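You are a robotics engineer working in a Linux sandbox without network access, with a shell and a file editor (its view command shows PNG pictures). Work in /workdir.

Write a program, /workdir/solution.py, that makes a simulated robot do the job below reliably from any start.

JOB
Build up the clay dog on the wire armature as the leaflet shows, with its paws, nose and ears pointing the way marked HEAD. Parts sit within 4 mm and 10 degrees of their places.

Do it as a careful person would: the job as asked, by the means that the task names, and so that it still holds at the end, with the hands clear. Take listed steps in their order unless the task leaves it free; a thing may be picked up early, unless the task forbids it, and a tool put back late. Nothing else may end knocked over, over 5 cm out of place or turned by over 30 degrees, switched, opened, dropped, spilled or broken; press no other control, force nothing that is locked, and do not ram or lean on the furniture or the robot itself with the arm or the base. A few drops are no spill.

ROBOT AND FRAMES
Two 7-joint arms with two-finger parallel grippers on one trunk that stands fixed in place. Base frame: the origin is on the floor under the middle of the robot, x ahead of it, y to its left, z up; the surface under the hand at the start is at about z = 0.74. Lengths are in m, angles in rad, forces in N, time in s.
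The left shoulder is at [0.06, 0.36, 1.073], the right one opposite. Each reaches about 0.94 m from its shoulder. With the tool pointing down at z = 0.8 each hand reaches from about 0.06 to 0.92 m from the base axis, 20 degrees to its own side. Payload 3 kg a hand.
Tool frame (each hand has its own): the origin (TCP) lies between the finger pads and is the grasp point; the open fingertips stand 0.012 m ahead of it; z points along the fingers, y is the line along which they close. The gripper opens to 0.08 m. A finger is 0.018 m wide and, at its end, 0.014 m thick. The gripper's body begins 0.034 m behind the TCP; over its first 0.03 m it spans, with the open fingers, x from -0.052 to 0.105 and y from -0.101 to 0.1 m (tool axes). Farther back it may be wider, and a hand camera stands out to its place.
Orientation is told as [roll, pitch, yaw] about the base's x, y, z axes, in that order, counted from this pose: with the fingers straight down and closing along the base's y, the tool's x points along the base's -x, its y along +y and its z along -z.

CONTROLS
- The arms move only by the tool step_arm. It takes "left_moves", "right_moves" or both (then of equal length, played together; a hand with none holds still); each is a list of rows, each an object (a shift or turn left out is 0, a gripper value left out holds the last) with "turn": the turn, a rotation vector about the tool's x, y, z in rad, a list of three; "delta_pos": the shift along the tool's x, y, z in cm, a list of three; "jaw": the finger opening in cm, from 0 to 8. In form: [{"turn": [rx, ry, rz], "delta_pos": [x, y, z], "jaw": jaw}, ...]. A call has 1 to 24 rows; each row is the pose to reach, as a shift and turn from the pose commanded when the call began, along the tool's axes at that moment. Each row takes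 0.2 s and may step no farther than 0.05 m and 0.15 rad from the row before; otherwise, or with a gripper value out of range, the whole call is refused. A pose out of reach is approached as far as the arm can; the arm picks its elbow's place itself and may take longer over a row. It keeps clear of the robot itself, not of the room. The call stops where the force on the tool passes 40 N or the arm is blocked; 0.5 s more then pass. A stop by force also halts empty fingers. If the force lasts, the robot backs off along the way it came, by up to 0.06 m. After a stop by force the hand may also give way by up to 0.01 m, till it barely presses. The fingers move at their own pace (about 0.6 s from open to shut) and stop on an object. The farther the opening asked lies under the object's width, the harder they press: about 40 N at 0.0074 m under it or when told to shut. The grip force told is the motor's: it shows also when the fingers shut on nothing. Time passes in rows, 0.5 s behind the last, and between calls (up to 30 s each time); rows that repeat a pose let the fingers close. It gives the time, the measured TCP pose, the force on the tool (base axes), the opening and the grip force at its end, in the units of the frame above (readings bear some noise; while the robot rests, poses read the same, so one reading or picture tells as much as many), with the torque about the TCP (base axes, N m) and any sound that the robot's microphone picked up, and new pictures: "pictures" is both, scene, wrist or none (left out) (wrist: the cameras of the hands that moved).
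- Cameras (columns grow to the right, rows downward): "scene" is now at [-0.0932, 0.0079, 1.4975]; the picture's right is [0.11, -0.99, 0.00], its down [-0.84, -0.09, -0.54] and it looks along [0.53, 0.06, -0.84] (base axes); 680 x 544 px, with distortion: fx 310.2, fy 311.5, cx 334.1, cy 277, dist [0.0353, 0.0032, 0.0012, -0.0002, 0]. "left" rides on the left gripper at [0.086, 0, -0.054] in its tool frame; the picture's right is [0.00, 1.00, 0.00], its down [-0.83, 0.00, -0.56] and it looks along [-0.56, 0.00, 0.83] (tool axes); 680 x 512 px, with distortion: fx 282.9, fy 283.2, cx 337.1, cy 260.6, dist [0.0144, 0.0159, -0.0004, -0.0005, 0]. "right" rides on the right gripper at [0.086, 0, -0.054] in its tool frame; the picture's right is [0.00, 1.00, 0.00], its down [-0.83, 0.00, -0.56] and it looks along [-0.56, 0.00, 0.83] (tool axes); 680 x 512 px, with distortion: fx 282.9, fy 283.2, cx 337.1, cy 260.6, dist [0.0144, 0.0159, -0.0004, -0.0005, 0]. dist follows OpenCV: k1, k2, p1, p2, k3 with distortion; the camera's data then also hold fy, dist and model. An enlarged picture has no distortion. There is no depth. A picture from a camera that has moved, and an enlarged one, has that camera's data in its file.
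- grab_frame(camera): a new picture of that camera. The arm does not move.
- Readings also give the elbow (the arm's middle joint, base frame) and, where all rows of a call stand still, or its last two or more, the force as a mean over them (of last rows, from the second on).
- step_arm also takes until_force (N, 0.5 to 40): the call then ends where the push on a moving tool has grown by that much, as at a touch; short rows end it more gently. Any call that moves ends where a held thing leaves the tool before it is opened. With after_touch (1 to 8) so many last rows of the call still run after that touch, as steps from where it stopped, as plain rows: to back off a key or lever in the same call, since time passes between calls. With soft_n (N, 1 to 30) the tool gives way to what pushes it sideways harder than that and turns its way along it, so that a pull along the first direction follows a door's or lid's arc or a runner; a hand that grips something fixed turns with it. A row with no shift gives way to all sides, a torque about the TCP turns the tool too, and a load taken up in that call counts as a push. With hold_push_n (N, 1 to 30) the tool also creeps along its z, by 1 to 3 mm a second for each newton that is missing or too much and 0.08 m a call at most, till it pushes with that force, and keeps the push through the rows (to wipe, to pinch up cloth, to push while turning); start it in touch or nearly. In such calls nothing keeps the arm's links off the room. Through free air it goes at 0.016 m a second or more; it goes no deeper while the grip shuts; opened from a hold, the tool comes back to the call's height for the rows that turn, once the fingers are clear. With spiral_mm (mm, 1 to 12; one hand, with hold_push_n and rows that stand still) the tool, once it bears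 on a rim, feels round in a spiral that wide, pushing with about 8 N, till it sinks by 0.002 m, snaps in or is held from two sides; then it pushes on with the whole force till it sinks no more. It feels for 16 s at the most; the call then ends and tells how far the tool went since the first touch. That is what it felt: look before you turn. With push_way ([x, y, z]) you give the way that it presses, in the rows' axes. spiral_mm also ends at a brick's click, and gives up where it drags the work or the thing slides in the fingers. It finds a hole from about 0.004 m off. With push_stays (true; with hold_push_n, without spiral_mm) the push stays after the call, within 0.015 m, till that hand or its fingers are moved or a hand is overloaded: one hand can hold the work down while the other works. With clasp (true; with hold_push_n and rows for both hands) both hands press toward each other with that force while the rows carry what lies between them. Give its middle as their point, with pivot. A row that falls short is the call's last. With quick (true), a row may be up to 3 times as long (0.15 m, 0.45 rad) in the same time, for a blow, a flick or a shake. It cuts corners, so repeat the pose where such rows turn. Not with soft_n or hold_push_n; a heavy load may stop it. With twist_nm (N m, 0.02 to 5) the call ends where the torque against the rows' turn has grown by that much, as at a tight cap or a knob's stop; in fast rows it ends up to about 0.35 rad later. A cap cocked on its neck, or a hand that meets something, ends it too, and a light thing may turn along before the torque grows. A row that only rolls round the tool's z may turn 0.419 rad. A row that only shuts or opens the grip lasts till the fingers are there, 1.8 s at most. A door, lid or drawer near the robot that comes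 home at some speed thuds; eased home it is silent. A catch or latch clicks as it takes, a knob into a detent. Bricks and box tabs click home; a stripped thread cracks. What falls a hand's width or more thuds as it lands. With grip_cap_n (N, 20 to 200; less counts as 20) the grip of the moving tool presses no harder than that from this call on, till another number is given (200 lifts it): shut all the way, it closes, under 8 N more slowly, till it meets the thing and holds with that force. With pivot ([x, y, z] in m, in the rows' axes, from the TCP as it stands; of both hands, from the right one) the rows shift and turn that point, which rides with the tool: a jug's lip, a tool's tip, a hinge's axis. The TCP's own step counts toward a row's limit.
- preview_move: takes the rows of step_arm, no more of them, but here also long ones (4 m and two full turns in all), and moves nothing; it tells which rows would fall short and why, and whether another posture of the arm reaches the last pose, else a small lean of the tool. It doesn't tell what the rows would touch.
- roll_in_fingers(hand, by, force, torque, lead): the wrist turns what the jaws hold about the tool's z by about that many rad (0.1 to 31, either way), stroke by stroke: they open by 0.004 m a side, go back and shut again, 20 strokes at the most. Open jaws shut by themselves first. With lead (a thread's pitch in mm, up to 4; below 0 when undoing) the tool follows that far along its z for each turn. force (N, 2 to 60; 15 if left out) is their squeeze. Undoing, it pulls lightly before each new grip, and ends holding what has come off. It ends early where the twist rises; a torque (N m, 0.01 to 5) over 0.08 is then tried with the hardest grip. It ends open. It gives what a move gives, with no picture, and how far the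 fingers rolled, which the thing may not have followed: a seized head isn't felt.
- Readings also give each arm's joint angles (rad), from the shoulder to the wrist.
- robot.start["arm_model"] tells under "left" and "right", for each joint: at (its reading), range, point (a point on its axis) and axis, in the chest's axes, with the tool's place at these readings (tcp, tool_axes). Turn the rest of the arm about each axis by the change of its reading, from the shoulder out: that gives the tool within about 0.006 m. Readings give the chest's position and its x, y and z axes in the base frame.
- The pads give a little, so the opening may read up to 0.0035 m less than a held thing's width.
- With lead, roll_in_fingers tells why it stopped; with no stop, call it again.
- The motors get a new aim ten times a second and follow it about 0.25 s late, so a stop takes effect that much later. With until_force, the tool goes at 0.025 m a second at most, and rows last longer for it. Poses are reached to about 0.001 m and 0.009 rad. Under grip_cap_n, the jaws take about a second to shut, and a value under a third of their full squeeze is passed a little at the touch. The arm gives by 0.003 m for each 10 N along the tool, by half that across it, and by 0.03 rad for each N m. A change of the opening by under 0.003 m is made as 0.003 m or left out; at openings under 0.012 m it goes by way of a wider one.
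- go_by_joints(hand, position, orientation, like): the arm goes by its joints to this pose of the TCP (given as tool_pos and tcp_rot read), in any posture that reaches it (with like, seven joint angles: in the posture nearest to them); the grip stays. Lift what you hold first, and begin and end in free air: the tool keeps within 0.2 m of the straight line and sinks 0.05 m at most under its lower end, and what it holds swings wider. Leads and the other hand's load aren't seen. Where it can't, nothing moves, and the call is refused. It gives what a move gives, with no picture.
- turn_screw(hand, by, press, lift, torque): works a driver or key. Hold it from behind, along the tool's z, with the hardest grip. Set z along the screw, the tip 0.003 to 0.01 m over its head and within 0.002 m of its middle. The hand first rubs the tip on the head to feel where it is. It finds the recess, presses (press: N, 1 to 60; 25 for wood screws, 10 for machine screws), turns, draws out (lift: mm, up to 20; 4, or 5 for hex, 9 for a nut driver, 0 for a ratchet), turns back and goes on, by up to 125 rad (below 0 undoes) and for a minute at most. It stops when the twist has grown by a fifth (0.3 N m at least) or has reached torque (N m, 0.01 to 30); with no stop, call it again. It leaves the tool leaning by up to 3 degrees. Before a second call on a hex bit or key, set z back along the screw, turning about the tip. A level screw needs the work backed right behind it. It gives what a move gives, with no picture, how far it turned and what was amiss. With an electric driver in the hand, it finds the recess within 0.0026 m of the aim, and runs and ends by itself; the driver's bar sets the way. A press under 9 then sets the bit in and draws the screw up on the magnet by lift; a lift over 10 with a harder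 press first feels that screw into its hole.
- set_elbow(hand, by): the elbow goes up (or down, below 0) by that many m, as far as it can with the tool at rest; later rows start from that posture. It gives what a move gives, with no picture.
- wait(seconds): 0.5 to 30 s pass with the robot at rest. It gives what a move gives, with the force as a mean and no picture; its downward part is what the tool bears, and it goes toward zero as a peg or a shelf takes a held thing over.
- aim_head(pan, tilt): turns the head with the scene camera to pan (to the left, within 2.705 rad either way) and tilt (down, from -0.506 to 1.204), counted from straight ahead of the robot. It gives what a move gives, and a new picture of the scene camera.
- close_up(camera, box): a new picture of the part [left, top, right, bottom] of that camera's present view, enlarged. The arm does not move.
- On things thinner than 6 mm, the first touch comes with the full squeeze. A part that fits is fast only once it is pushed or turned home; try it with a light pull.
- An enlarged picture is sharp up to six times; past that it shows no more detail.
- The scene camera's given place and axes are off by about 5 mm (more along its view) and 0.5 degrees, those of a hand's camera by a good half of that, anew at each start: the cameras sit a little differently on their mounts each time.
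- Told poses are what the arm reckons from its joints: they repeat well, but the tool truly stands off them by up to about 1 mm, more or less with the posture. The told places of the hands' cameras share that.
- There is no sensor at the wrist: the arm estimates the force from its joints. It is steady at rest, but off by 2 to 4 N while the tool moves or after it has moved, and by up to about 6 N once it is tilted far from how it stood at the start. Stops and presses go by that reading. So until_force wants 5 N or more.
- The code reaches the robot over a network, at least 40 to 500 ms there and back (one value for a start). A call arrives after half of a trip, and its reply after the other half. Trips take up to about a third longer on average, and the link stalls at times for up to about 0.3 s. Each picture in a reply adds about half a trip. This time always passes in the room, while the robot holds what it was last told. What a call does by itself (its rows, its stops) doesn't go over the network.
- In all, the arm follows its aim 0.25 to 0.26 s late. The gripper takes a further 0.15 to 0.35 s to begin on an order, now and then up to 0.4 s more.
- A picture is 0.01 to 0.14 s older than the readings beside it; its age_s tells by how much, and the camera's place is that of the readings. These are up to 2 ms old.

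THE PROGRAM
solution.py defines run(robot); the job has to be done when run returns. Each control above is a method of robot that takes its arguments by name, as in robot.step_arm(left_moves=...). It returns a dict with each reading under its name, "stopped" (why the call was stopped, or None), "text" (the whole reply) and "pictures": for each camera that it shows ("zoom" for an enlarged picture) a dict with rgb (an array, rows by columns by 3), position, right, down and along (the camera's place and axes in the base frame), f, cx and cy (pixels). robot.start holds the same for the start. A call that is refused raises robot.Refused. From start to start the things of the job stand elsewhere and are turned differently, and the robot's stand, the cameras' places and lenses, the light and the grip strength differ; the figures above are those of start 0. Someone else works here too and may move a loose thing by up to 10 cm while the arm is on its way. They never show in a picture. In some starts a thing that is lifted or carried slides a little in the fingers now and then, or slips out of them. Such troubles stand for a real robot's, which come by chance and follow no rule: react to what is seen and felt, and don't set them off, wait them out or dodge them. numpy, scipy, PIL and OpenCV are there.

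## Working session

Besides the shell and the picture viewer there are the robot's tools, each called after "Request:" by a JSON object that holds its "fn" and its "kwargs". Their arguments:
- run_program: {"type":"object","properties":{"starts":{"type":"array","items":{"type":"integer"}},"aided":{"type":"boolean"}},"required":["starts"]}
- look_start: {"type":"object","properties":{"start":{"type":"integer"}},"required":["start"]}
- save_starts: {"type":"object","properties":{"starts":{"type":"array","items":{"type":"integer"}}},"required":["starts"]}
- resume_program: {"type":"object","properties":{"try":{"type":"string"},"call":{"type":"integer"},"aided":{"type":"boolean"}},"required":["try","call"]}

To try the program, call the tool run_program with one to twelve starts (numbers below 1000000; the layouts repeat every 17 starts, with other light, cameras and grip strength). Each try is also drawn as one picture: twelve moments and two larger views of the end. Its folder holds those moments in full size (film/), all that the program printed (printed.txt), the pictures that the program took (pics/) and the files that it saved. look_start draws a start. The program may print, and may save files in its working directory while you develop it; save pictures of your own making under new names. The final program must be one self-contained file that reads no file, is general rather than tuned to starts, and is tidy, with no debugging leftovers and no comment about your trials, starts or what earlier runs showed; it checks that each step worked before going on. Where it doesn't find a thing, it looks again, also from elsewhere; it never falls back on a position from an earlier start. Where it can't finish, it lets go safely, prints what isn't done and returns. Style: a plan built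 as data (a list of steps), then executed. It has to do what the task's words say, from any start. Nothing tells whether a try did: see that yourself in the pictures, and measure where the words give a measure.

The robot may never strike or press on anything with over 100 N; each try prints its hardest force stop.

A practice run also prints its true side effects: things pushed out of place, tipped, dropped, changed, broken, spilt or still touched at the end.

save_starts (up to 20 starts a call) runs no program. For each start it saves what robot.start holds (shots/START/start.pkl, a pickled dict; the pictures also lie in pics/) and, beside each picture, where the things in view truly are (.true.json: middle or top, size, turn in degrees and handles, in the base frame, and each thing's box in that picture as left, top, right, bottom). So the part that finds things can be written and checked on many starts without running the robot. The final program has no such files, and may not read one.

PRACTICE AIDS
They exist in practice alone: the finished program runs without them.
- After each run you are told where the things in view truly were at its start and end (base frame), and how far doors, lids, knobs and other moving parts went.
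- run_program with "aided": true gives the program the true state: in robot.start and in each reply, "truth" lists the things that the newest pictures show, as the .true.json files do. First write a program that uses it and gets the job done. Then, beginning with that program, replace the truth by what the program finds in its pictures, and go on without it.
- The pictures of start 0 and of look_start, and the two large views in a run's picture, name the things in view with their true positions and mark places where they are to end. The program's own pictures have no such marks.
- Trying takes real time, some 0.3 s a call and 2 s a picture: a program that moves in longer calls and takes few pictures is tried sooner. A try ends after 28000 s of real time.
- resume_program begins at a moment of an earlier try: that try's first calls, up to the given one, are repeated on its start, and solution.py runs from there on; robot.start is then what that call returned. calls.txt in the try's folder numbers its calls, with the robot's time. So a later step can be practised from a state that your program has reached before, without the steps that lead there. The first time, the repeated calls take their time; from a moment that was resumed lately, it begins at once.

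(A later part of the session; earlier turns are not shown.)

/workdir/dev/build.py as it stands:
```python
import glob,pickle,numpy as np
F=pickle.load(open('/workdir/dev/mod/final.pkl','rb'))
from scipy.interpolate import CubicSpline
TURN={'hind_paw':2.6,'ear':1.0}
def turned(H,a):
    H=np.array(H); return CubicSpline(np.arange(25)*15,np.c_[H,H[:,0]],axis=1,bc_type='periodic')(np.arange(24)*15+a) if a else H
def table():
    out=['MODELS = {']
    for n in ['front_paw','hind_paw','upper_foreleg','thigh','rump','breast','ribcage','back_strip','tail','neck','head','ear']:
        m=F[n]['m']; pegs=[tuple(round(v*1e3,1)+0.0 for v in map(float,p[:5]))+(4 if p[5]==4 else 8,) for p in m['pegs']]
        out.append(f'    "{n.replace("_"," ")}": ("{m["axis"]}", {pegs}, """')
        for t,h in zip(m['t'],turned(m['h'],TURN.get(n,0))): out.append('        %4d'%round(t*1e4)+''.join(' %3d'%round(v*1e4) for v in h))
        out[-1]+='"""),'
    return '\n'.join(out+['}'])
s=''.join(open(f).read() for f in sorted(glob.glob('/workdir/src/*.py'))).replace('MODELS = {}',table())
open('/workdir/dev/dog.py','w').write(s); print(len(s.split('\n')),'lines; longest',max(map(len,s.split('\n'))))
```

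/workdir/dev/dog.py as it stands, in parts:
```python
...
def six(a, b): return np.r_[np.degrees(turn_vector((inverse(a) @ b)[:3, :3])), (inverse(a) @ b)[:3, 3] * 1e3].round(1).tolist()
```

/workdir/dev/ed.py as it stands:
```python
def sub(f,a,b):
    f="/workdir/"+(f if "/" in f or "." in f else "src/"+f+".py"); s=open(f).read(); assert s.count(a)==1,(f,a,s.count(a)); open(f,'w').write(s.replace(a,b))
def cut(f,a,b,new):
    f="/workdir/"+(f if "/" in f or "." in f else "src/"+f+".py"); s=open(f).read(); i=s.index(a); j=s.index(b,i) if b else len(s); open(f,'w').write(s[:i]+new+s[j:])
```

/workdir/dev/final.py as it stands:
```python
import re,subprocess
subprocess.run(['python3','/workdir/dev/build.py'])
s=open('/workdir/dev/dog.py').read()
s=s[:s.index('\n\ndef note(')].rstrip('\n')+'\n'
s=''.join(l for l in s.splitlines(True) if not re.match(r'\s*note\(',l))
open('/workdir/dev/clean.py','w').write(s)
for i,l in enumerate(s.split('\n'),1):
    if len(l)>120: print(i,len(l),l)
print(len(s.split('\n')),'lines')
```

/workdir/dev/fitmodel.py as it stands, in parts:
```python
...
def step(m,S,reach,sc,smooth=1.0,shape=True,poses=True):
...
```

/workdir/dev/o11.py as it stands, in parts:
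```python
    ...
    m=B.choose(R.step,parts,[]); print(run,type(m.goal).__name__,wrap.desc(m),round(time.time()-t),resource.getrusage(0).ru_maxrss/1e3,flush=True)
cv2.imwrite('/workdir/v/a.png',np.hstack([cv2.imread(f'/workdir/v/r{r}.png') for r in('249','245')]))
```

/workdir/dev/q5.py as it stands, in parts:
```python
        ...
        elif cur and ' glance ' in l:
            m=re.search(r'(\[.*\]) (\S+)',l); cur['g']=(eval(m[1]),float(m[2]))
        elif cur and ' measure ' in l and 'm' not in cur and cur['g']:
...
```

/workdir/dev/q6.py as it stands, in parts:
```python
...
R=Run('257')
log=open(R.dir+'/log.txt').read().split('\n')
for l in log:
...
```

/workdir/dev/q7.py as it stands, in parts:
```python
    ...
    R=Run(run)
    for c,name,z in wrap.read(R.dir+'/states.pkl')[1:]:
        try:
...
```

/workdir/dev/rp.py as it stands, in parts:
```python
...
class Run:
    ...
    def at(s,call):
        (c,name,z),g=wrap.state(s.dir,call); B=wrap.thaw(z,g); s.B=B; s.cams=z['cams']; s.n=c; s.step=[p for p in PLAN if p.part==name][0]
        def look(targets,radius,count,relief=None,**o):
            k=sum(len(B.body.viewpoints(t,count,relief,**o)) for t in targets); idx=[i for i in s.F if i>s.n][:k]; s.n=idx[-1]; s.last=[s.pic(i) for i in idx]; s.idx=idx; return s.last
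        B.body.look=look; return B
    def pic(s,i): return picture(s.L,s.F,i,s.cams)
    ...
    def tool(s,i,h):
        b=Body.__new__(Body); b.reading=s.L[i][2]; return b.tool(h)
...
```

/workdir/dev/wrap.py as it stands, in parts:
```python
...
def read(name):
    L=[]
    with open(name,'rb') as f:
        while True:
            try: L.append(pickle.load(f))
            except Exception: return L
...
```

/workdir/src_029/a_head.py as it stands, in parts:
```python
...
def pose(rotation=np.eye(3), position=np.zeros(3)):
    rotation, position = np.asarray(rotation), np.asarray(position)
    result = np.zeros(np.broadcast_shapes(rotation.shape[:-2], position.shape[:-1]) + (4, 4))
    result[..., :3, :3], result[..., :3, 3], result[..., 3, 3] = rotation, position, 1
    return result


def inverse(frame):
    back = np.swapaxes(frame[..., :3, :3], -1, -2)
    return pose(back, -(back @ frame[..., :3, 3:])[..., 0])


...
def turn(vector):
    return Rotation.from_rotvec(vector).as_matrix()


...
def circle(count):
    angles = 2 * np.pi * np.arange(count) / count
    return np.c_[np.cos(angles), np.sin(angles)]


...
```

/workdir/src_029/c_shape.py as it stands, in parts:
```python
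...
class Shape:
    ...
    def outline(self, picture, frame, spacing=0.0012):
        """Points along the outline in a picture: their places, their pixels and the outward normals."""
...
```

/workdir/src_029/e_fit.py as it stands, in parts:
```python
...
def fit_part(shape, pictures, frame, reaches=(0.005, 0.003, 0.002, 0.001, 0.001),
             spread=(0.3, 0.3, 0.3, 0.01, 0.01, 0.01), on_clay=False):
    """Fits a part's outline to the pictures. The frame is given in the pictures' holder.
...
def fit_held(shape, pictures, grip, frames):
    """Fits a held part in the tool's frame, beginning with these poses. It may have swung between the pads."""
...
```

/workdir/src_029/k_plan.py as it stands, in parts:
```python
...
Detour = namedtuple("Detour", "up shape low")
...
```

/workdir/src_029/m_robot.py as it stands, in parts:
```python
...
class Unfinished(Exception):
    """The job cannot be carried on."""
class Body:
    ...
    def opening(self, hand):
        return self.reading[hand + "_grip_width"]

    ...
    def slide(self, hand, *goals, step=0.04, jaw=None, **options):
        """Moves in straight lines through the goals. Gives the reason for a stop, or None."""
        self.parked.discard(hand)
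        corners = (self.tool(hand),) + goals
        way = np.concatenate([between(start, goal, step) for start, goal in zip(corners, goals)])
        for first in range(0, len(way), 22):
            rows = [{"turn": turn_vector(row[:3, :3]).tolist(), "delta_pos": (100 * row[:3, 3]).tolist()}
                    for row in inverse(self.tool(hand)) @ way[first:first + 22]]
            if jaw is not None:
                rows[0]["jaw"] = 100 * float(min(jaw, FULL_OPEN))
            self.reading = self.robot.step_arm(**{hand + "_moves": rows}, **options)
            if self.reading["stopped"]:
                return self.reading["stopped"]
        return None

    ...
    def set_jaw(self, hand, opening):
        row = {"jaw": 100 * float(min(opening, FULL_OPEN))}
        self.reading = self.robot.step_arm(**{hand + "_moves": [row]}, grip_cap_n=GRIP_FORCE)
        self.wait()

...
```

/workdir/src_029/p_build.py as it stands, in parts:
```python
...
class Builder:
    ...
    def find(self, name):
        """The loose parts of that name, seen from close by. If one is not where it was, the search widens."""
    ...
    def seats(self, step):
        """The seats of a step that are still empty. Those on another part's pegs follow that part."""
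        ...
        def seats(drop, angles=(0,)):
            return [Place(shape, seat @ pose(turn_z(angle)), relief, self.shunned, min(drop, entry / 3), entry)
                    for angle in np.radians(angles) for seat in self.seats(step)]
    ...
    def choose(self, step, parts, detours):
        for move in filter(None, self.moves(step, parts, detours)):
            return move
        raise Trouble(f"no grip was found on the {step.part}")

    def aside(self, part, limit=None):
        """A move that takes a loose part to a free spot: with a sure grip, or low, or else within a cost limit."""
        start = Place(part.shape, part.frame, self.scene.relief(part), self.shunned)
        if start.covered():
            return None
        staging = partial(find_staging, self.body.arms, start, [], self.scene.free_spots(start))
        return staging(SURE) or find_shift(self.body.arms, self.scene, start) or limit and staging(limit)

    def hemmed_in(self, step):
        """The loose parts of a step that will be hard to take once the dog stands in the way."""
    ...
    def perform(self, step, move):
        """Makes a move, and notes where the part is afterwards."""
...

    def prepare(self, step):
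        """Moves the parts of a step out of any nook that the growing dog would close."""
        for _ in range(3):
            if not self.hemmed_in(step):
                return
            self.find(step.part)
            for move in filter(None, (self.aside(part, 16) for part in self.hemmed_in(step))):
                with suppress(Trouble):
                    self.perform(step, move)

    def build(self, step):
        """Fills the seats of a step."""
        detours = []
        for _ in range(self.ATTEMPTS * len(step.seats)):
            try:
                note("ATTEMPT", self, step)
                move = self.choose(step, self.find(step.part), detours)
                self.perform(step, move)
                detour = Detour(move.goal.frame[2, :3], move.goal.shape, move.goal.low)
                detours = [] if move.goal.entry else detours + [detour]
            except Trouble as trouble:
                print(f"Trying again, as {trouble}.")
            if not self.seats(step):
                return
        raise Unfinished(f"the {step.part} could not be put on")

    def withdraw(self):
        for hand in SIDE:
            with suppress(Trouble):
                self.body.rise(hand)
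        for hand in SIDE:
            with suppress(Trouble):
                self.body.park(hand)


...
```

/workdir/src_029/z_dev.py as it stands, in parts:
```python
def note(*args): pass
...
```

View /workdir/runs/029_start279/film.png

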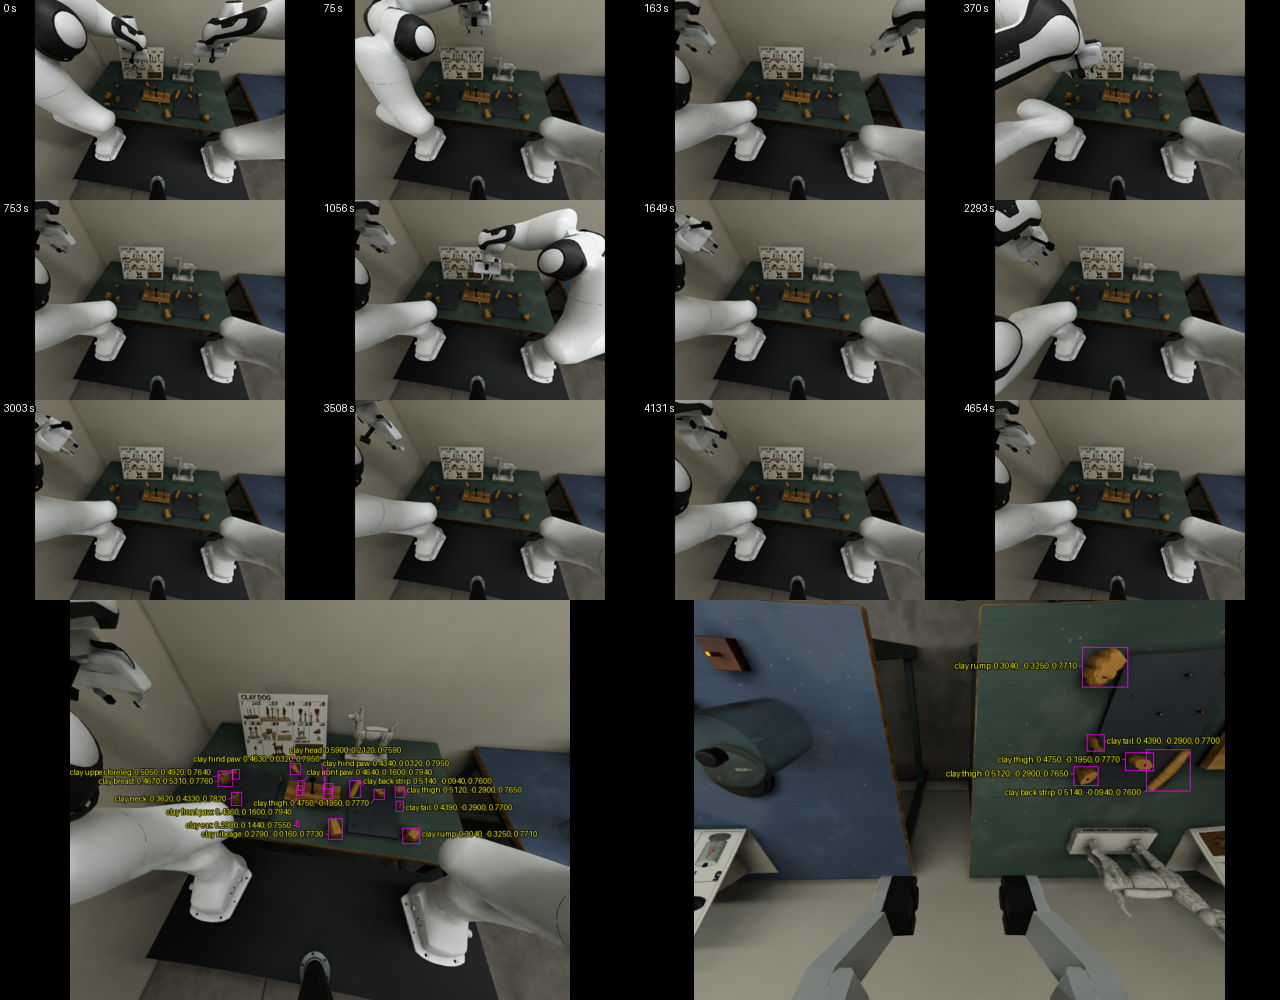

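```bash
cd /workdir/dev; export OMP_NUM_THREADS=1 OPENBLAS_NUM_THREADS=1; cat > e31.py <<'E'
from ed import *
cut('p_build','    def prepare(self, step):','    def withdraw(self):','''    def prepare(self, step):
        """Moves the parts of a step out of any nook that the growing dog would close."""
        for _ in range(5) if self.hemmed_in(step) else ():
            self.find(step.part)
            move = next(filter(None, (self.aside(part, 16) for part in self.hemmed_in(step))), None)
            if move is None:
                return
            with suppress(Trouble):
                self.perform(step, move)

    def build(self, step):
        """Fills the seats of a step. Whichever part was last reached for is looked for anew before going on."""
        detours, handled = [], step.part
        for _ in range(self.ATTEMPTS * len(step.seats)):
            try:
                note("ATTEMPT", self, step)
                if handled != step.part:
                    self.find(handled)
                move = self.choose(step, self.find(step.part), detours)
                handled = move.start.shape.name
                self.perform(step, move)
                detour = Detour(move.goal.frame[2, :3], move.goal.shape, move.goal.low)
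                detours = [] if move.goal.entry else detours + [detour]
            except Trouble as trouble:
                print(f"Trying again, as {trouble}.")
            if not self.seats(step):
                return
        raise Unfinished(f"the {step.part} could not be put on")

''')
E
python3 e31.py; python3 final.py; cat > q9.py <<'E'
from rp import *
ims=[]
for run,att,call,hand in (('264',421,449,'right'),('257',507,533,'right'),('262',796,838,'left')):
    R=Run(run); c=max(z[0] for z in wrap.read(R.dir+'/states.pkl') if z[0]<call); B=R.at(c); parts=B.find(R.step.part)
    g=max(i for i in range(call) if R.L[i][0]=='step_arm' and 'grip_cap_n' in R.L[i][1]); T=R.tool(g-1,hand)
    part=min(parts,key=lambda p:np.linalg.norm(p.centre-T[:3,3])); grip=inverse(part.frame)@pose(position=B.offsets[hand])@T
    p=R.pic(call); tool=R.tool(call-1,hand); p.holder=tool; p.screen=(tool,R.L[call-1][2][hand+'_grip_width'])
    fit=fit_held(part.shape,[p],grip,[inverse(grip)]); print(run,six(inverse(grip),fit.frame),fit.match)
    for sp in ((.1,.1,.1,.003,.003,.003),(.03,.03,.03,.001,.001,.001)):
        f=fit_part(part.shape,[p],inverse(grip),spread=sp); print('   ',sp,six(inverse(grip),f.frame),round(f.match,2))
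    im=p.rgb.copy()
    for F,col in ((inverse(grip),(255,0,255)),(fit.frame,(0,255,255))):
        for u in part.shape.outline(p,tool@F,.001)[1]: cv2.circle(im,tuple(u.round().astype(int)),1,col,-1)
    ims.append(im)
cv2.imwrite('/workdir/v/a.png',np.hstack([cv2.resize(i,(640,480)) for i in ims])[...,::-1])
E
python3 q9.py
```

```text
2152 lines; longest 127
2138 lines
264 [-0.1, 1.2, -4.4, -0.8, -0.7, -4.9] 0.78792107107841
    (0.1, 0.1, 0.1, 0.003, 0.003, 0.003) [-1.5, 1.8, -1.4, -1.1, -0.8, -0.7] 0.79
    (0.03, 0.03, 0.03, 0.001, 0.001, 0.001) [-1.0, 0.6, -0.5, -0.1, -0.3, -0.1] 0.81
257 [-0.8, 0.1, 4.4, -1.5, 0.8, -3.5] 0.8589499742117114
    (0.1, 0.1, 0.1, 0.003, 0.003, 0.003) [-0.1, 0.2, 3.8, -1.5, 0.7, -1.5] 0.87
    (0.03, 0.03, 0.03, 0.001, 0.001, 0.001) [0.4, 0.3, 1.0, -1.0, 0.5, -0.1] 0.83
262 [7.1, 2.2, -7.7, -0.2, 6.1, 4.0] 0.786386813595857
    (0.1, 0.1, 0.1, 0.003, 0.003, 0.003) [2.4, -1.7, -3.6, 1.9, 2.2, 1.7] 0.75
    (0.03, 0.03, 0.03, 0.001, 0.001, 0.001) [0.9, -2.5, -0.8, 2.0, 0.8, 0.7] 0.82
```

View /workdir/v/a.png

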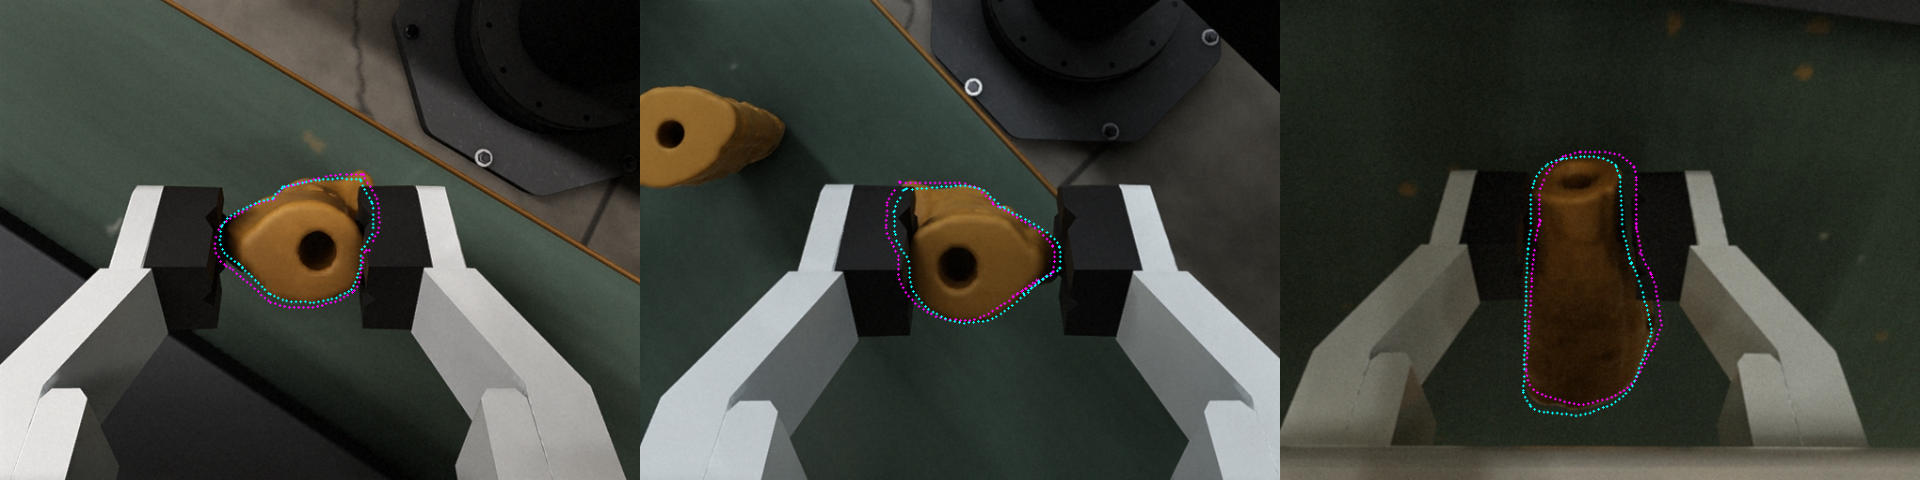

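```bash
cd /workdir/dev; export OMP_NUM_THREADS=1 OPENBLAS_NUM_THREADS=1; cat > q10.py <<'E'
from rp import *
import sys,dog
dog.levelled=lambda part,views:part
def M(v): return pose(turn(np.radians(v[:3])),np.array(v[3:])/1e3)
for d in sorted(glob.glob('/workdir/runs/02[78]_start*'))[int(sys.argv[1])::2]:
    try: R=Run(d)
    except AssertionError: continue
    log=open(d+'/log.txt').read().split('\n'); cur=None; jobs=[]; att=None
    for l in log:
        if ' ATTEMPT ' in l: att=int(l.split()[0]); cur=None
        elif ' move ' in l and att:
            m=re.search(r'move (.*?) (seat|stage) (\S+) (.)',l); cur=dict(att=att,name=m[1],kind=m[2],cost=m[3],hand={'l':'left','r':'right'}[m[4]],g=None,m=None,alarm=False); jobs.append(cur); att=None
        elif cur and ' glance ' in l:
            m=re.search(r'(\[.*\]) (\S+)',l); cur['g']=(eval(m[1]),float(m[2])); cur['call']=int(l.split()[0])
        elif cur and ' measure ' in l and cur['m'] is None and cur['g']:
            m=re.search(r'(\[.*\]) (\S+)',l); G=M(cur['g'][0]) if cur['g'][1]>.6 else np.eye(4); cur['m']=six(np.eye(4),G@M(eval(m[1])))
        elif cur and 'PRINT' in l: cur['alarm']=l.split('as the')[-1][-28:]
    for j in jobs:
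        if not j['g'] or (np.linalg.norm(j['g'][0][3:])<2.8 and np.linalg.norm(j['g'][0][:3])<8): continue
        try:
            B=R.at(j['att']); parts=B.find(j['name']); call,hand=j['call'],j['hand']
            g=max(i for i in range(call) if R.L[i][0]=='step_arm' and 'grip_cap_n' in R.L[i][1]); row=R.L[g-1][1][hand+'_moves'][-1]
            T=R.tool(g-2,hand)@pose(turn(row['turn']),np.array(row['delta_pos'])/100)
            part=min(parts,key=lambda p:np.linalg.norm(p.centre-T[:3,3])); grip=inverse(part.frame)@pose(position=B.offsets[hand])@T
            p=R.pic(call); tool=R.tool(call-1,hand); p.holder=tool; p.screen=(tool,R.L[call-1][2][hand+'_grip_width'])
        except Exception as e: continue
        fit=fit_held(part.shape,[p],grip,[inverse(grip)]); f=fit_part(part.shape,[p],inverse(grip),spread=(.03,.03,.03,.001,.001,.001))
        print(d[-3:],call,j['name'],j['kind'],j['cost'],'\n   free ',six(inverse(grip),fit.frame),'%.2f'%fit.match,'  tight',six(inverse(grip),f.frame),'%.2f'%f.match,'  meas',j['m'],j['alarm'] or '',flush=True)
E
(timeout 570 python3 q10.py 0 > q10a.txt &  timeout 570 python3 q10.py 1 > q10b.txt; wait); cat q10a.txt q10b.txt | paste - - | cut -c1-235
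```

```text
238 371 hind paw seat 5.0 	   free  [-1.7, 0.8, 1.0, -0.3, -1.5, 3.6] 0.74   tight [-0.6, -0.2, -0.2, 0.1, -1.1, 0.2] 0.72   meas [-0.4, -0.8, 0.4, 0.5, -0.5, -0.0] 
238 485 hind paw seat 5.5 	   free  [-0.9, 0.2, 3.7, -0.8, 0.4, -2.7] 0.86   tight [0.1, 0.6, 1.0, -0.7, 0.2, -0.1] 0.87   meas [0.0, -0.5, -0.4, 0.1, 0.6, 0.1] 
238 986 ribcage stage 7.0 	   free  [-13.3, 6.6, -7.6, -4.9, -9.3, -1.9] 0.90   tight [-10.5, 5.8, -7.4, -3.8, -7.2, -1.2] 0.56   meas None  has shifted in the fingers.
238 1334 ribcage seat 2.7 	   free  [-5.8, -3.1, -2.0, 2.4, -3.5, 0.6] 0.80   tight [-2.4, 0.4, -1.3, -0.3, -1.3, -0.4] 0.66   meas [0.8, 0.9, 0.8, -1.1, 0.6, -0.7] 
240 479 hind paw seat 4.8 	   free  [-27.3, -7.8, -8.4, 4.8, -20.4, 9.6] 0.63   tight [-0.6, 1.0, -1.5, -0.6, -0.3, 0.1] 0.57   meas None  has shifted in the fingers.
240 1513 back strip stage 21.9 	   free  [-11.3, 1.7, -0.5, 0.9, -1.1, -0.0] 0.96   tight [-0.9, 0.6, -0.1, 0.4, 0.1, 0.7] 0.93   meas None 
240 1874 ear seat 1.9 	   free  [-36.0, 34.6, -7.2, -7.9, -4.7, 1.6] 0.31   tight [-1.9, -0.9, -0.2, -0.0, -0.3, 0.5] 0.54   meas [1.0, -0.6, -0.2, 0.0, -0.2, -1.9] 
243 592 hind paw seat 8.5 	   free  [-0.1, 1.1, 2.1, -0.6, 1.4, -4.5] 0.80   tight [0.9, 0.8, 0.4, -0.4, 0.8, -0.3] 0.80   meas None  has shifted in the fingers.
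243 1528 back strip seat 1.3 	   free  [-9.6, 1.2, -0.1, -1.2, -0.7, 1.5] 0.94   tight [-1.8, 0.6, -0.4, -0.4, -0.3, 0.4] 0.90   meas [-7.3, 0.4, -0.3, -0.3, -1.1, -0.3] 
246 437 hind paw stage 7.2 	   free  [4.3, -4.4, -7.9, -0.4, 0.2, 1.6] 0.85   tight [3.0, -3.7, -2.7, 0.2, 0.5, 1.0] 0.82   meas [3.5, -3.7, -9.7, -0.6, 0.6, 1.1] 
246 932 hind paw stage 11.7 	   free  [2.3, -2.4, -6.1, 0.6, 0.6, 5.0] 0.63   tight [0.7, -0.7, 0.2, 0.2, -0.3, 0.3] 0.51   meas None 
246 981 hind paw stage 20.0 	   free  [-1.7, 6.5, 0.9, -5.4, -1.8, -1.5] 0.95   tight [-0.3, 6.3, 0.1, -4.3, -0.7, -1.0] 0.94   meas None 
246 1031 hind paw seat 5.3 	   free  [0.5, 0.8, -3.8, -0.2, -0.2, -4.3] 0.79   tight [-0.8, 1.0, -0.6, -0.3, -0.1, -0.2] 0.79   meas [-0.1, 0.5, 0.2, -0.6, 0.2, -1.3] 
246 1182 upper foreleg seat 3.4 	   free  [-2.5, -2.6, -0.3, 1.2, -2.7, -6.7] 0.97   tight [-1.3, -3.0, -0.7, 1.1, 0.3, -1.1] 0.35   meas None  has shifted in the fingers.
246 1466 thigh seat 5.4 	   free  [-0.1, 4.4, 0.0, -4.2, 0.3, 0.1] 0.94   tight [-0.0, 4.1, -0.0, -3.3, 0.2, 0.2] 0.94   meas [-1.3, 5.7, 1.2, -4.2, -0.5, -0.8] 
246 1600 breast seat 3.9 	   free  [-1.3, -0.3, 3.5, 1.8, -0.5, -3.1] 0.59   tight [-0.1, -0.6, 2.9, 1.3, 0.1, -1.8] 0.55   meas [0.8, 0.6, 2.7, 0.9, 0.2, -4.4] 
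246 2165 head stage 12.0 	   free  [-3.2, 1.7, -1.1, -1.4, -0.3, 2.8] 0.83   tight [-0.6, 0.9, -0.6, -0.9, -0.1, 1.5] 0.82   meas None 
249 214 front paw seat 4.6 	   free  [-1.1, -0.7, 2.1, 1.1, 0.7, -4.3] 0.77   tight [0.2, -0.7, 0.1, 0.7, 0.5, -0.1] 0.76   meas [-0.6, -1.0, 2.3, 1.3, -0.3, -0.9] 
255 515 hind paw seat 5.5 	   free  [-0.2, 0.1, 1.9, -1.4, 2.2, -1.8] 0.86   tight [0.4, 0.1, 0.6, -0.9, 1.3, 0.0] 0.86   meas [0.2, -0.8, -1.2, 0.4, 2.2, -0.5] 
255 992 breast seat 2.7 	   free  [3.8, 3.5, -1.8, -1.9, 2.5, 0.2] 0.57   tight [2.4, 1.3, -1.2, -0.7, 1.4, 0.2] 0.53   meas [0.3, 0.2, -0.3, 0.1, -0.1, -1.0] 
255 1061 ribcage stage 6.9 	   free  [8.8, -2.7, 3.6, 0.6, -0.2, -1.2] 0.95   tight [7.7, -2.8, 3.2, 0.9, 1.3, -0.4] 0.93   meas None  has shifted in the fingers.
255 1404 neck seat 5.8 	   free  [2.4, -1.1, -0.4, -1.0, 4.9, -0.3] 0.96   tight [1.8, -1.1, 0.2, -0.4, 2.8, -0.3] 0.96   meas [2.3, -1.1, -1.7, 0.1, 4.9, -0.7] 
257 382 front paw seat 3.6 	   free  [1.0, -0.3, -4.2, 1.9, -0.8, -4.5] 0.91   tight [-0.2, -0.5, -0.7, 1.3, -0.2, -0.2] 0.86   meas [-0.1, -0.8, -2.7, 1.3, -1.2, -0.7] 
257 533 hind paw seat 6.2 	   free  [-1.3, -0.2, 4.7, -0.7, 1.3, -5.0] 0.85   tight [0.4, 0.1, 0.9, -0.5, 0.7, -0.1] 0.86   meas None  has shifted in the fingers.
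257 1362 back strip stage 18.7 	   free  [-10.6, 2.5, 1.5, -0.0, -1.2, -0.7] 0.95   tight [-2.4, 2.4, 1.3, -0.4, -0.3, 0.1] 0.86   meas None 
262 222 front paw seat 4.9 	   free  [0.5, 0.1, -2.8, 1.9, -0.6, -2.5] 0.91   tight [-0.2, -0.1, -0.4, 1.2, -0.3, -0.0] 0.90   meas [-0.0, -0.5, -2.0, 0.3, 0.3, -0.1] 
262 482 hind paw seat 5.1 	   free  [0.4, 0.6, -2.4, -1.0, -0.8, -2.8] 0.76   tight [-0.2, 0.6, -0.4, -0.6, -0.3, -0.1] 0.81   meas [0.1, -0.2, 0.7, -0.0, -0.3, -0.1] 
262 738 breast stage 4.3 	   free  [-0.4, -2.6, 0.1, 3.6, -0.5, 0.8] 0.66   tight [-0.3, -1.5, 0.1, 2.2, -0.3, 0.3] 0.62   meas None 
262 789 upper foreleg stage 10.9 	   free  [0.7, -3.2, -7.3, 2.3, -0.2, 0.8] 0.98   tight [1.6, -3.1, -0.6, 1.4, 1.2, 0.6] 0.97   meas None 
262 838 upper foreleg stage 6.1 	   free  [7.9, 2.6, -7.0, -1.1, 6.4, 4.6] 0.82   tight [1.0, -2.3, -0.7, 1.5, 0.6, 0.7] 0.78   meas None  has shifted in the fingers.
262 891 upper foreleg stage 6.9 	   free  [-0.5, 2.4, 0.6, -2.3, -1.3, 1.0] 0.94   tight [-0.2, 2.3, -0.1, -1.8, -0.6, 0.6] 0.95   meas None 
262 942 upper foreleg stage 12.4 	   free  [-3.9, 5.7, -2.3, -3.4, -4.0, -1.1] 0.71   tight [-1.6, -0.4, -0.1, 0.9, -1.5, -0.3] 0.71   meas None 
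262 1424 ribcage seat 1.9 	   free  [-9.7, -0.3, 0.0, -0.2, -5.3, -2.6] 0.48   tight [-0.5, -0.2, 0.0, 0.4, -0.2, -0.4] 0.38   meas [0.5, 0.2, -0.1, 1.4, 0.5, -0.5] 
266 216 front paw seat 4.7 	   free  [-2.0, -0.4, 2.5, 0.8, 1.1, -5.2] 0.92   tight [-0.3, -0.6, 0.1, 0.5, 0.5, 0.0] 0.89   meas [-0.5, -0.7, 2.3, 1.2, 0.8, -0.7] 
266 285 front paw stage 0.9 	   free  [-1.5, -2.9, 2.0, 2.8, -1.4, 2.4] 0.60   tight [0.4, 0.2, -0.7, 0.2, -0.1, 0.2] 0.76   meas None 
266 408 hind paw seat 6.2 	   free  [-0.6, 1.0, 2.0, -1.2, 0.7, -3.8] 0.86   tight [0.3, 0.7, 0.3, -0.7, 0.3, -0.3] 0.83   meas [-0.3, 0.1, 0.9, -0.2, -0.2, -0.5] 
266 477 hind paw seat 12.7 	   free  [10.6, 3.0, 3.9, -1.6, 8.3, 1.2] 0.70   tight [10.0, 2.3, 2.1, -1.3, 6.7, 0.4] 0.63   meas [11.2, 2.2, 2.7, -1.5, 9.8, 0.5] 
239 463 hind paw seat 5.5 	   free  [2.4, -5.8, -2.2, -0.4, 0.7, -4.6] 0.54   tight [0.4, -0.2, -0.7, -0.2, 0.3, 0.0] 0.56   meas [0.3, -0.3, -0.6, 0.3, 0.5, -0.2] 
239 531 hind paw seat 8.0 	   free  [-1.3, 0.7, 5.3, -0.7, 0.7, -4.5] 0.84   tight [0.2, 0.8, 1.0, -0.6, 0.4, -0.0] 0.86   meas [-0.1, 0.3, 1.3, 0.1, 1.1, 0.5] 
239 662 upper foreleg stage 13.4 	   free  [8.7, 2.1, -1.1, -1.8, 5.8, -1.2] 0.58   tight [1.3, -0.9, -2.8, -0.0, 0.5, 0.0] 0.54   meas None 
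239 1554 ear seat 1.5 	   free  [6.7, -10.1, 7.4, 1.3, -2.5, -2.1] 0.79   tight [-0.6, -0.2, 0.0, 0.5, -1.0, -0.1] 0.88   meas [-0.2, -0.5, 3.1, 0.5, 0.1, 0.2] c251 PRINT The dog is built.
241 519 hind paw seat 8.7 	   free  [-0.5, -0.1, 2.5, -0.2, 2.5, -3.3] 0.89   tight [0.5, -0.2, 0.7, -0.0, 1.5, -0.1] 0.88   meas [0.0, -1.1, -0.2, 0.7, 1.2, -0.5] 
245 436 hind paw stage 3.1 	   free  [2.8, -4.5, -7.7, 0.9, 1.3, 1.9] 0.86   tight [0.8, -3.8, -1.4, 1.0, 0.6, 1.2] 0.82   meas [1.2, -3.9, -3.8, -0.6, 1.5, 1.4] 
245 614 hind paw stage 2.6 	   free  [2.7, 1.3, -7.8, 2.0, -0.5, 4.2] 0.52   tight [0.9, -0.1, 0.3, 0.1, 0.4, 0.3] 0.56   meas [-0.7, -0.1, -2.7, 0.5, -0.2, 0.4] 
245 661 hind paw seat 6.1 	   free  [-0.4, 1.1, 3.3, -1.2, 1.9, -3.3] 0.88   tight [0.5, 1.0, 1.0, -0.8, 1.1, -0.0] 0.83   meas [-0.1, 0.4, 1.0, -0.4, 1.0, -1.4] 
245 744 upper foreleg seat 22.0 	   free  [9.3, -9.4, -26.0, 6.9, 4.2, -1.1] 0.84   tight [6.2, -8.4, -3.5, 3.6, 5.6, 0.8] 0.53   meas None  has shifted in the fingers.
245 814 upper foreleg stage 27.3 	   free  [1.8, -16.5, -32.8, 7.6, 0.8, -0.7] 0.88   tight [1.0, -5.2, -1.0, 3.5, 1.2, -1.1] 0.17   meas None  has shifted in the fingers.
247 268 front paw seat 3.7 	   free  [-1.4, -0.9, -6.0, 2.2, -1.2, 4.3] 0.78   tight [-0.5, -1.0, -1.0, 1.5, -1.1, 0.1] 0.83   meas [-0.3, -1.4, -1.8, 1.7, -2.7, -1.1] 
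247 649 upper foreleg stage 5.9 	   free  [-1.5, -2.1, -9.6, 1.9, -2.6, -3.4] 0.80   tight [1.0, 0.3, -0.7, -0.1, 0.5, -0.1] 0.74   meas None  has shifted in the fingers.
247 1050 thigh stage 10.3 	   free  [-5.1, -0.8, 5.0, 2.8, -5.9, -3.5] 0.75   tight [-5.0, -0.9, 4.3, 1.8, -4.5, -1.6] 0.75   meas None 
247 1168 thigh seat 5.6 	   free  [0.4, 3.2, 0.3, -2.7, 0.8, -0.3] 0.89   tight [0.4, 2.9, 0.2, -2.2, 0.6, -0.0] 0.89   meas [0.4, 3.7, 0.7, -2.6, 1.1, -1.5] 
247 1782 ear stage 2.3 	   free  [7.7, 1.4, 8.5, -0.5, 4.2, 0.3] 0.60   tight [-0.2, -0.3, 0.0, 0.3, 0.5, 0.3] 0.88   meas [-7.7, -2.1, -5.7, 1.3, -4.5, 0.2] 
253 220 front paw seat 4.3 	   free  [0.4, 6.9, -3.2, -4.7, -0.3, -2.8] 0.79   tight [-0.6, 1.6, -0.6, -0.1, -0.4, 0.0] 0.75   meas [-0.1, -0.4, -0.6, 0.8, -1.1, -0.6] 
253 333 front paw seat 4.5 	   free  [0.4, -1.4, -2.7, -0.1, -0.6, 3.7] 0.62   tight [-0.6, -0.3, -1.0, 0.3, -0.1, 0.1] 0.75   meas [-0.7, -0.3, -1.2, 1.0, 0.1, -0.6] 
253 449 hind paw seat 5.5 	   free  [0.5, -0.2, -2.4, -0.3, -0.1, -2.9] 0.79   tight [-0.5, 0.1, -0.3, -0.3, -0.0, -0.2] 0.80   meas [-1.5, 0.3, -0.0, -0.2, -0.7, -0.4] 
253 562 hind paw seat 5.8 	   free  [-0.8, 0.8, 4.5, -1.5, 0.6, -3.9] 0.88   tight [0.3, 0.8, 1.4, -1.0, 0.3, -0.1] 0.86   meas [0.3, -0.2, -0.9, -0.1, -0.7, 0.1] 
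253 694 upper foreleg stage 14.6 	   free  [-3.6, 11.0, -1.0, -9.7, -2.4, -0.7] 0.67   tight [-0.4, -0.6, 0.7, -0.6, 0.1, -0.6] 0.61   meas None 
253 1230 breast seat 4.2 	   free  [-3.6, 6.9, -5.1, -3.8, -2.4, -0.3] 0.58   tight [-0.3, -0.4, -0.9, -0.5, -0.2, 0.4] 0.54   meas [0.2, -0.3, 0.3, -0.5, -0.4, -0.4] 
256 223 front paw seat 4.7 	   free  [-2.1, -1.7, -3.7, 0.2, -1.6, 6.5] 0.94   tight [-0.8, -0.2, -0.2, 0.3, -1.2, 0.0] 0.93   meas [-0.9, 0.3, 0.4, 0.2, -1.2, -1.3] 
256 378 hind paw seat 5.9 	   free  [1.1, -2.1, -1.8, 0.1, 0.4, 6.2] 0.56   tight [0.5, -0.9, -0.2, -0.2, 0.2, 0.5] 0.46   meas [0.6, -0.2, -0.1, -0.6, 0.6, -0.7] 
256 486 hind paw seat 6.5 	   free  [-1.0, 1.1, 5.0, -1.2, 1.6, -4.4] 0.84   tight [0.2, 0.7, 1.0, -0.8, 0.9, -0.0] 0.82   meas [-0.3, 0.3, 1.8, -0.1, 0.7, -0.8] 
256 618 upper foreleg stage 13.1 	   free  [-13.0, -10.1, -4.0, 7.4, -10.6, 4.5] 0.71   tight [0.6, 0.3, -0.7, -0.1, 0.2, 0.8] 0.74   meas None 
256 667 upper foreleg stage 13.7 	   free  [-1.9, 3.3, -0.6, -2.7, -0.1, 1.9] 0.65   tight [-0.6, 0.7, -0.4, -0.5, 0.4, 1.0] 0.68   meas None 
256 874 thigh seat 2.8 	   free  [0.2, -0.1, -0.2, -0.6, 1.5, 2.7] 0.68   tight [0.4, 0.3, 0.5, -0.1, 0.9, 0.6] 0.69   meas [0.8, -0.4, 0.0, 0.8, 0.4, -2.7] 
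258 236 front paw seat 4.3 	   free  [0.6, -0.6, -3.2, 1.0, -0.7, -2.9] 0.97   tight [-0.3, -0.3, -0.7, 0.6, -0.5, -0.0] 0.96   meas [-0.0, -0.5, -1.1, 0.9, -1.4, -0.3] 
264 259 front paw seat 3.7 	   free  [0.8, -1.2, -4.8, 2.4, -1.8, -2.6] 0.91   tight [-0.1, -1.2, -0.4, 1.7, -0.9, 0.2] 0.90   meas [-0.0, -1.5, -2.8, 1.6, -0.1, 0.3] 
264 365 front paw seat 5.1 	   free  [-0.6, -0.7, 1.2, 0.6, 0.8, -3.2] 0.95   tight [0.3, -0.8, 0.1, 0.4, 0.5, -0.1] 0.94   meas [-0.1, -1.5, -1.0, 1.6, 0.7, -1.4] 
264 449 hind paw seat 4.8 	   free  [0.5, 0.9, -5.3, -0.8, -0.1, -6.7] 0.81   tight [-1.1, 0.9, -0.4, -0.4, -0.1, -0.2] 0.80   meas None  has shifted in the fingers.
264 522 hind paw seat 5.9 	   free  [0.2, 0.3, 8.1, -1.1, 0.3, -3.7] 0.83   tight [1.4, 0.4, 2.9, -0.9, 0.4, 0.0] 0.76   meas [0.9, -0.7, 5.8, 0.4, -0.8, -0.5] 
264 1154 thigh stage 8.9 	   free  [-4.3, -7.5, 1.3, 5.9, -2.9, -2.1] 0.95   tight [-3.3, -7.4, 1.3, 5.0, -2.2, -1.6] 0.94   meas None 
264 1684 ribcage seat 3.9 	   free  [-6.3, -2.7, -0.1, 0.9, -4.1, 0.0] 0.57   tight [-2.1, -1.4, -0.1, 0.5, -1.3, -0.2] 0.55   meas [1.4, 0.5, 0.1, -0.9, 1.0, -0.7] 
270 329 front paw seat 4.8 	   free  [-0.1, 0.1, 1.6, 1.3, 0.9, -2.4] 0.83   tight [0.5, -0.3, 0.1, 0.7, 0.6, 0.0] 0.84   meas [0.4, -0.2, 0.4, 0.4, 0.6, -0.4] 
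270 415 hind paw seat 5.5 	   free  [1.4, 0.7, -6.0, 0.0, -0.8, -5.6] 0.77   tight [-0.2, 0.9, -0.7, -0.1, -0.2, 0.0] 0.78   meas [0.8, 0.7, -2.2, -0.6, 1.2, -0.3] 
270 707 upper foreleg stage 13.1 	   free  [0.2, -2.9, -0.2, 2.5, 1.7, 0.5] 0.93   tight [0.7, -1.4, 0.2, 1.1, 1.4, 0.2] 0.91   meas None 
```

```bash
cd /workdir; ls; ls dev | tail -80; cat dev/e31.py; wc -l src/*.py solution.py
```

```text
dev
dev.txt
pics
runs
shots
solution.py
src
src_015
src_018
src_021
src_022base
src_023
src_026
src_027
src_029
start0
v
n7.py
o1.py
o10.py
o11.py
o2.py
o3.py
o4.py
o5.py
o6.py
o7.py
o8.py
o9.py
off.py
p1.py
p2.py
p3.py
p4.py
p5.py
p6.py
p7.py
phys.py
q1.py
q10.py
q10a.txt
q10b.txt
q2.py
q3.py
q4.py
q5.py
q6.py
q7.py
q7a.txt
q7b.txt
q8.py
q9.py
r1.py
rec.py
rows.pkl
rp.py
scan.py
ses
shadow.py
shape.py
solution_021_backup.py
split.py
t1.py
t10.py
t11.py
t12.py
t13.py
t14.py
t15.py
t2.py
t3.py
t4.py
t5.py
t6.py
t7.py
t8.py
t9.py
turn.py
v1.py
v10.py
v11.py
v2.py
v3.py
v4.py
v5.py
v6.py
v7.py
v7.sh
v8.py
v9.py
vis.py
w1.py
w2.py
w3.py
w4.py
wrap.py
wrapper_solution.py
from ed import *
cut('p_build','    def prepare(self, step):','    def withdraw(self):','''    def prepare(self, step):
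        """Moves the parts of a step out of any nook that the growing dog would close."""
        for _ in range(5) if self.hemmed_in(step) else ():
            self.find(step.part)
            move = next(filter(None, (self.aside(part, 16) for part in self.hemmed_in(step))), None)
            if move is None:
                return
            with suppress(Trouble):
                self.perform(step, move)

    def build(self, step):
        """Fills the seats of a step. Whichever part was last reached for is looked for anew before going on."""
        detours, handled = [], step.part
        for _ in range(self.ATTEMPTS * len(step.seats)):
            try:
                note("ATTEMPT", self, step)
                if handled != step.part:
                    self.find(handled)
                move = self.choose(step, self.find(step.part), detours)
                handled = move.start.shape.name
                self.perform(step, move)
                detour = Detour(move.goal.frame[2, :3], move.goal.shape, move.goal.low)
                detours = [] if move.goal.entry else detours + [detour]
            except Trouble as trouble:
                print(f"Trying again, as {trouble}.")
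            if not self.seats(step):
                return
        raise Unfinished(f"the {step.part} could not be put on")

''')
   294 src/a_head.py
   121 src/c_shape.py
    99 src/d_picture.py
   107 src/e_armature.py
   173 src/e_fit.py
   226 src/f_scene.py
   357 src/k_plan.py
   175 src/m_robot.py
   449 src/p_build.py
     4 src/z_dev.py
  2134 solution.py
  4139 total
```

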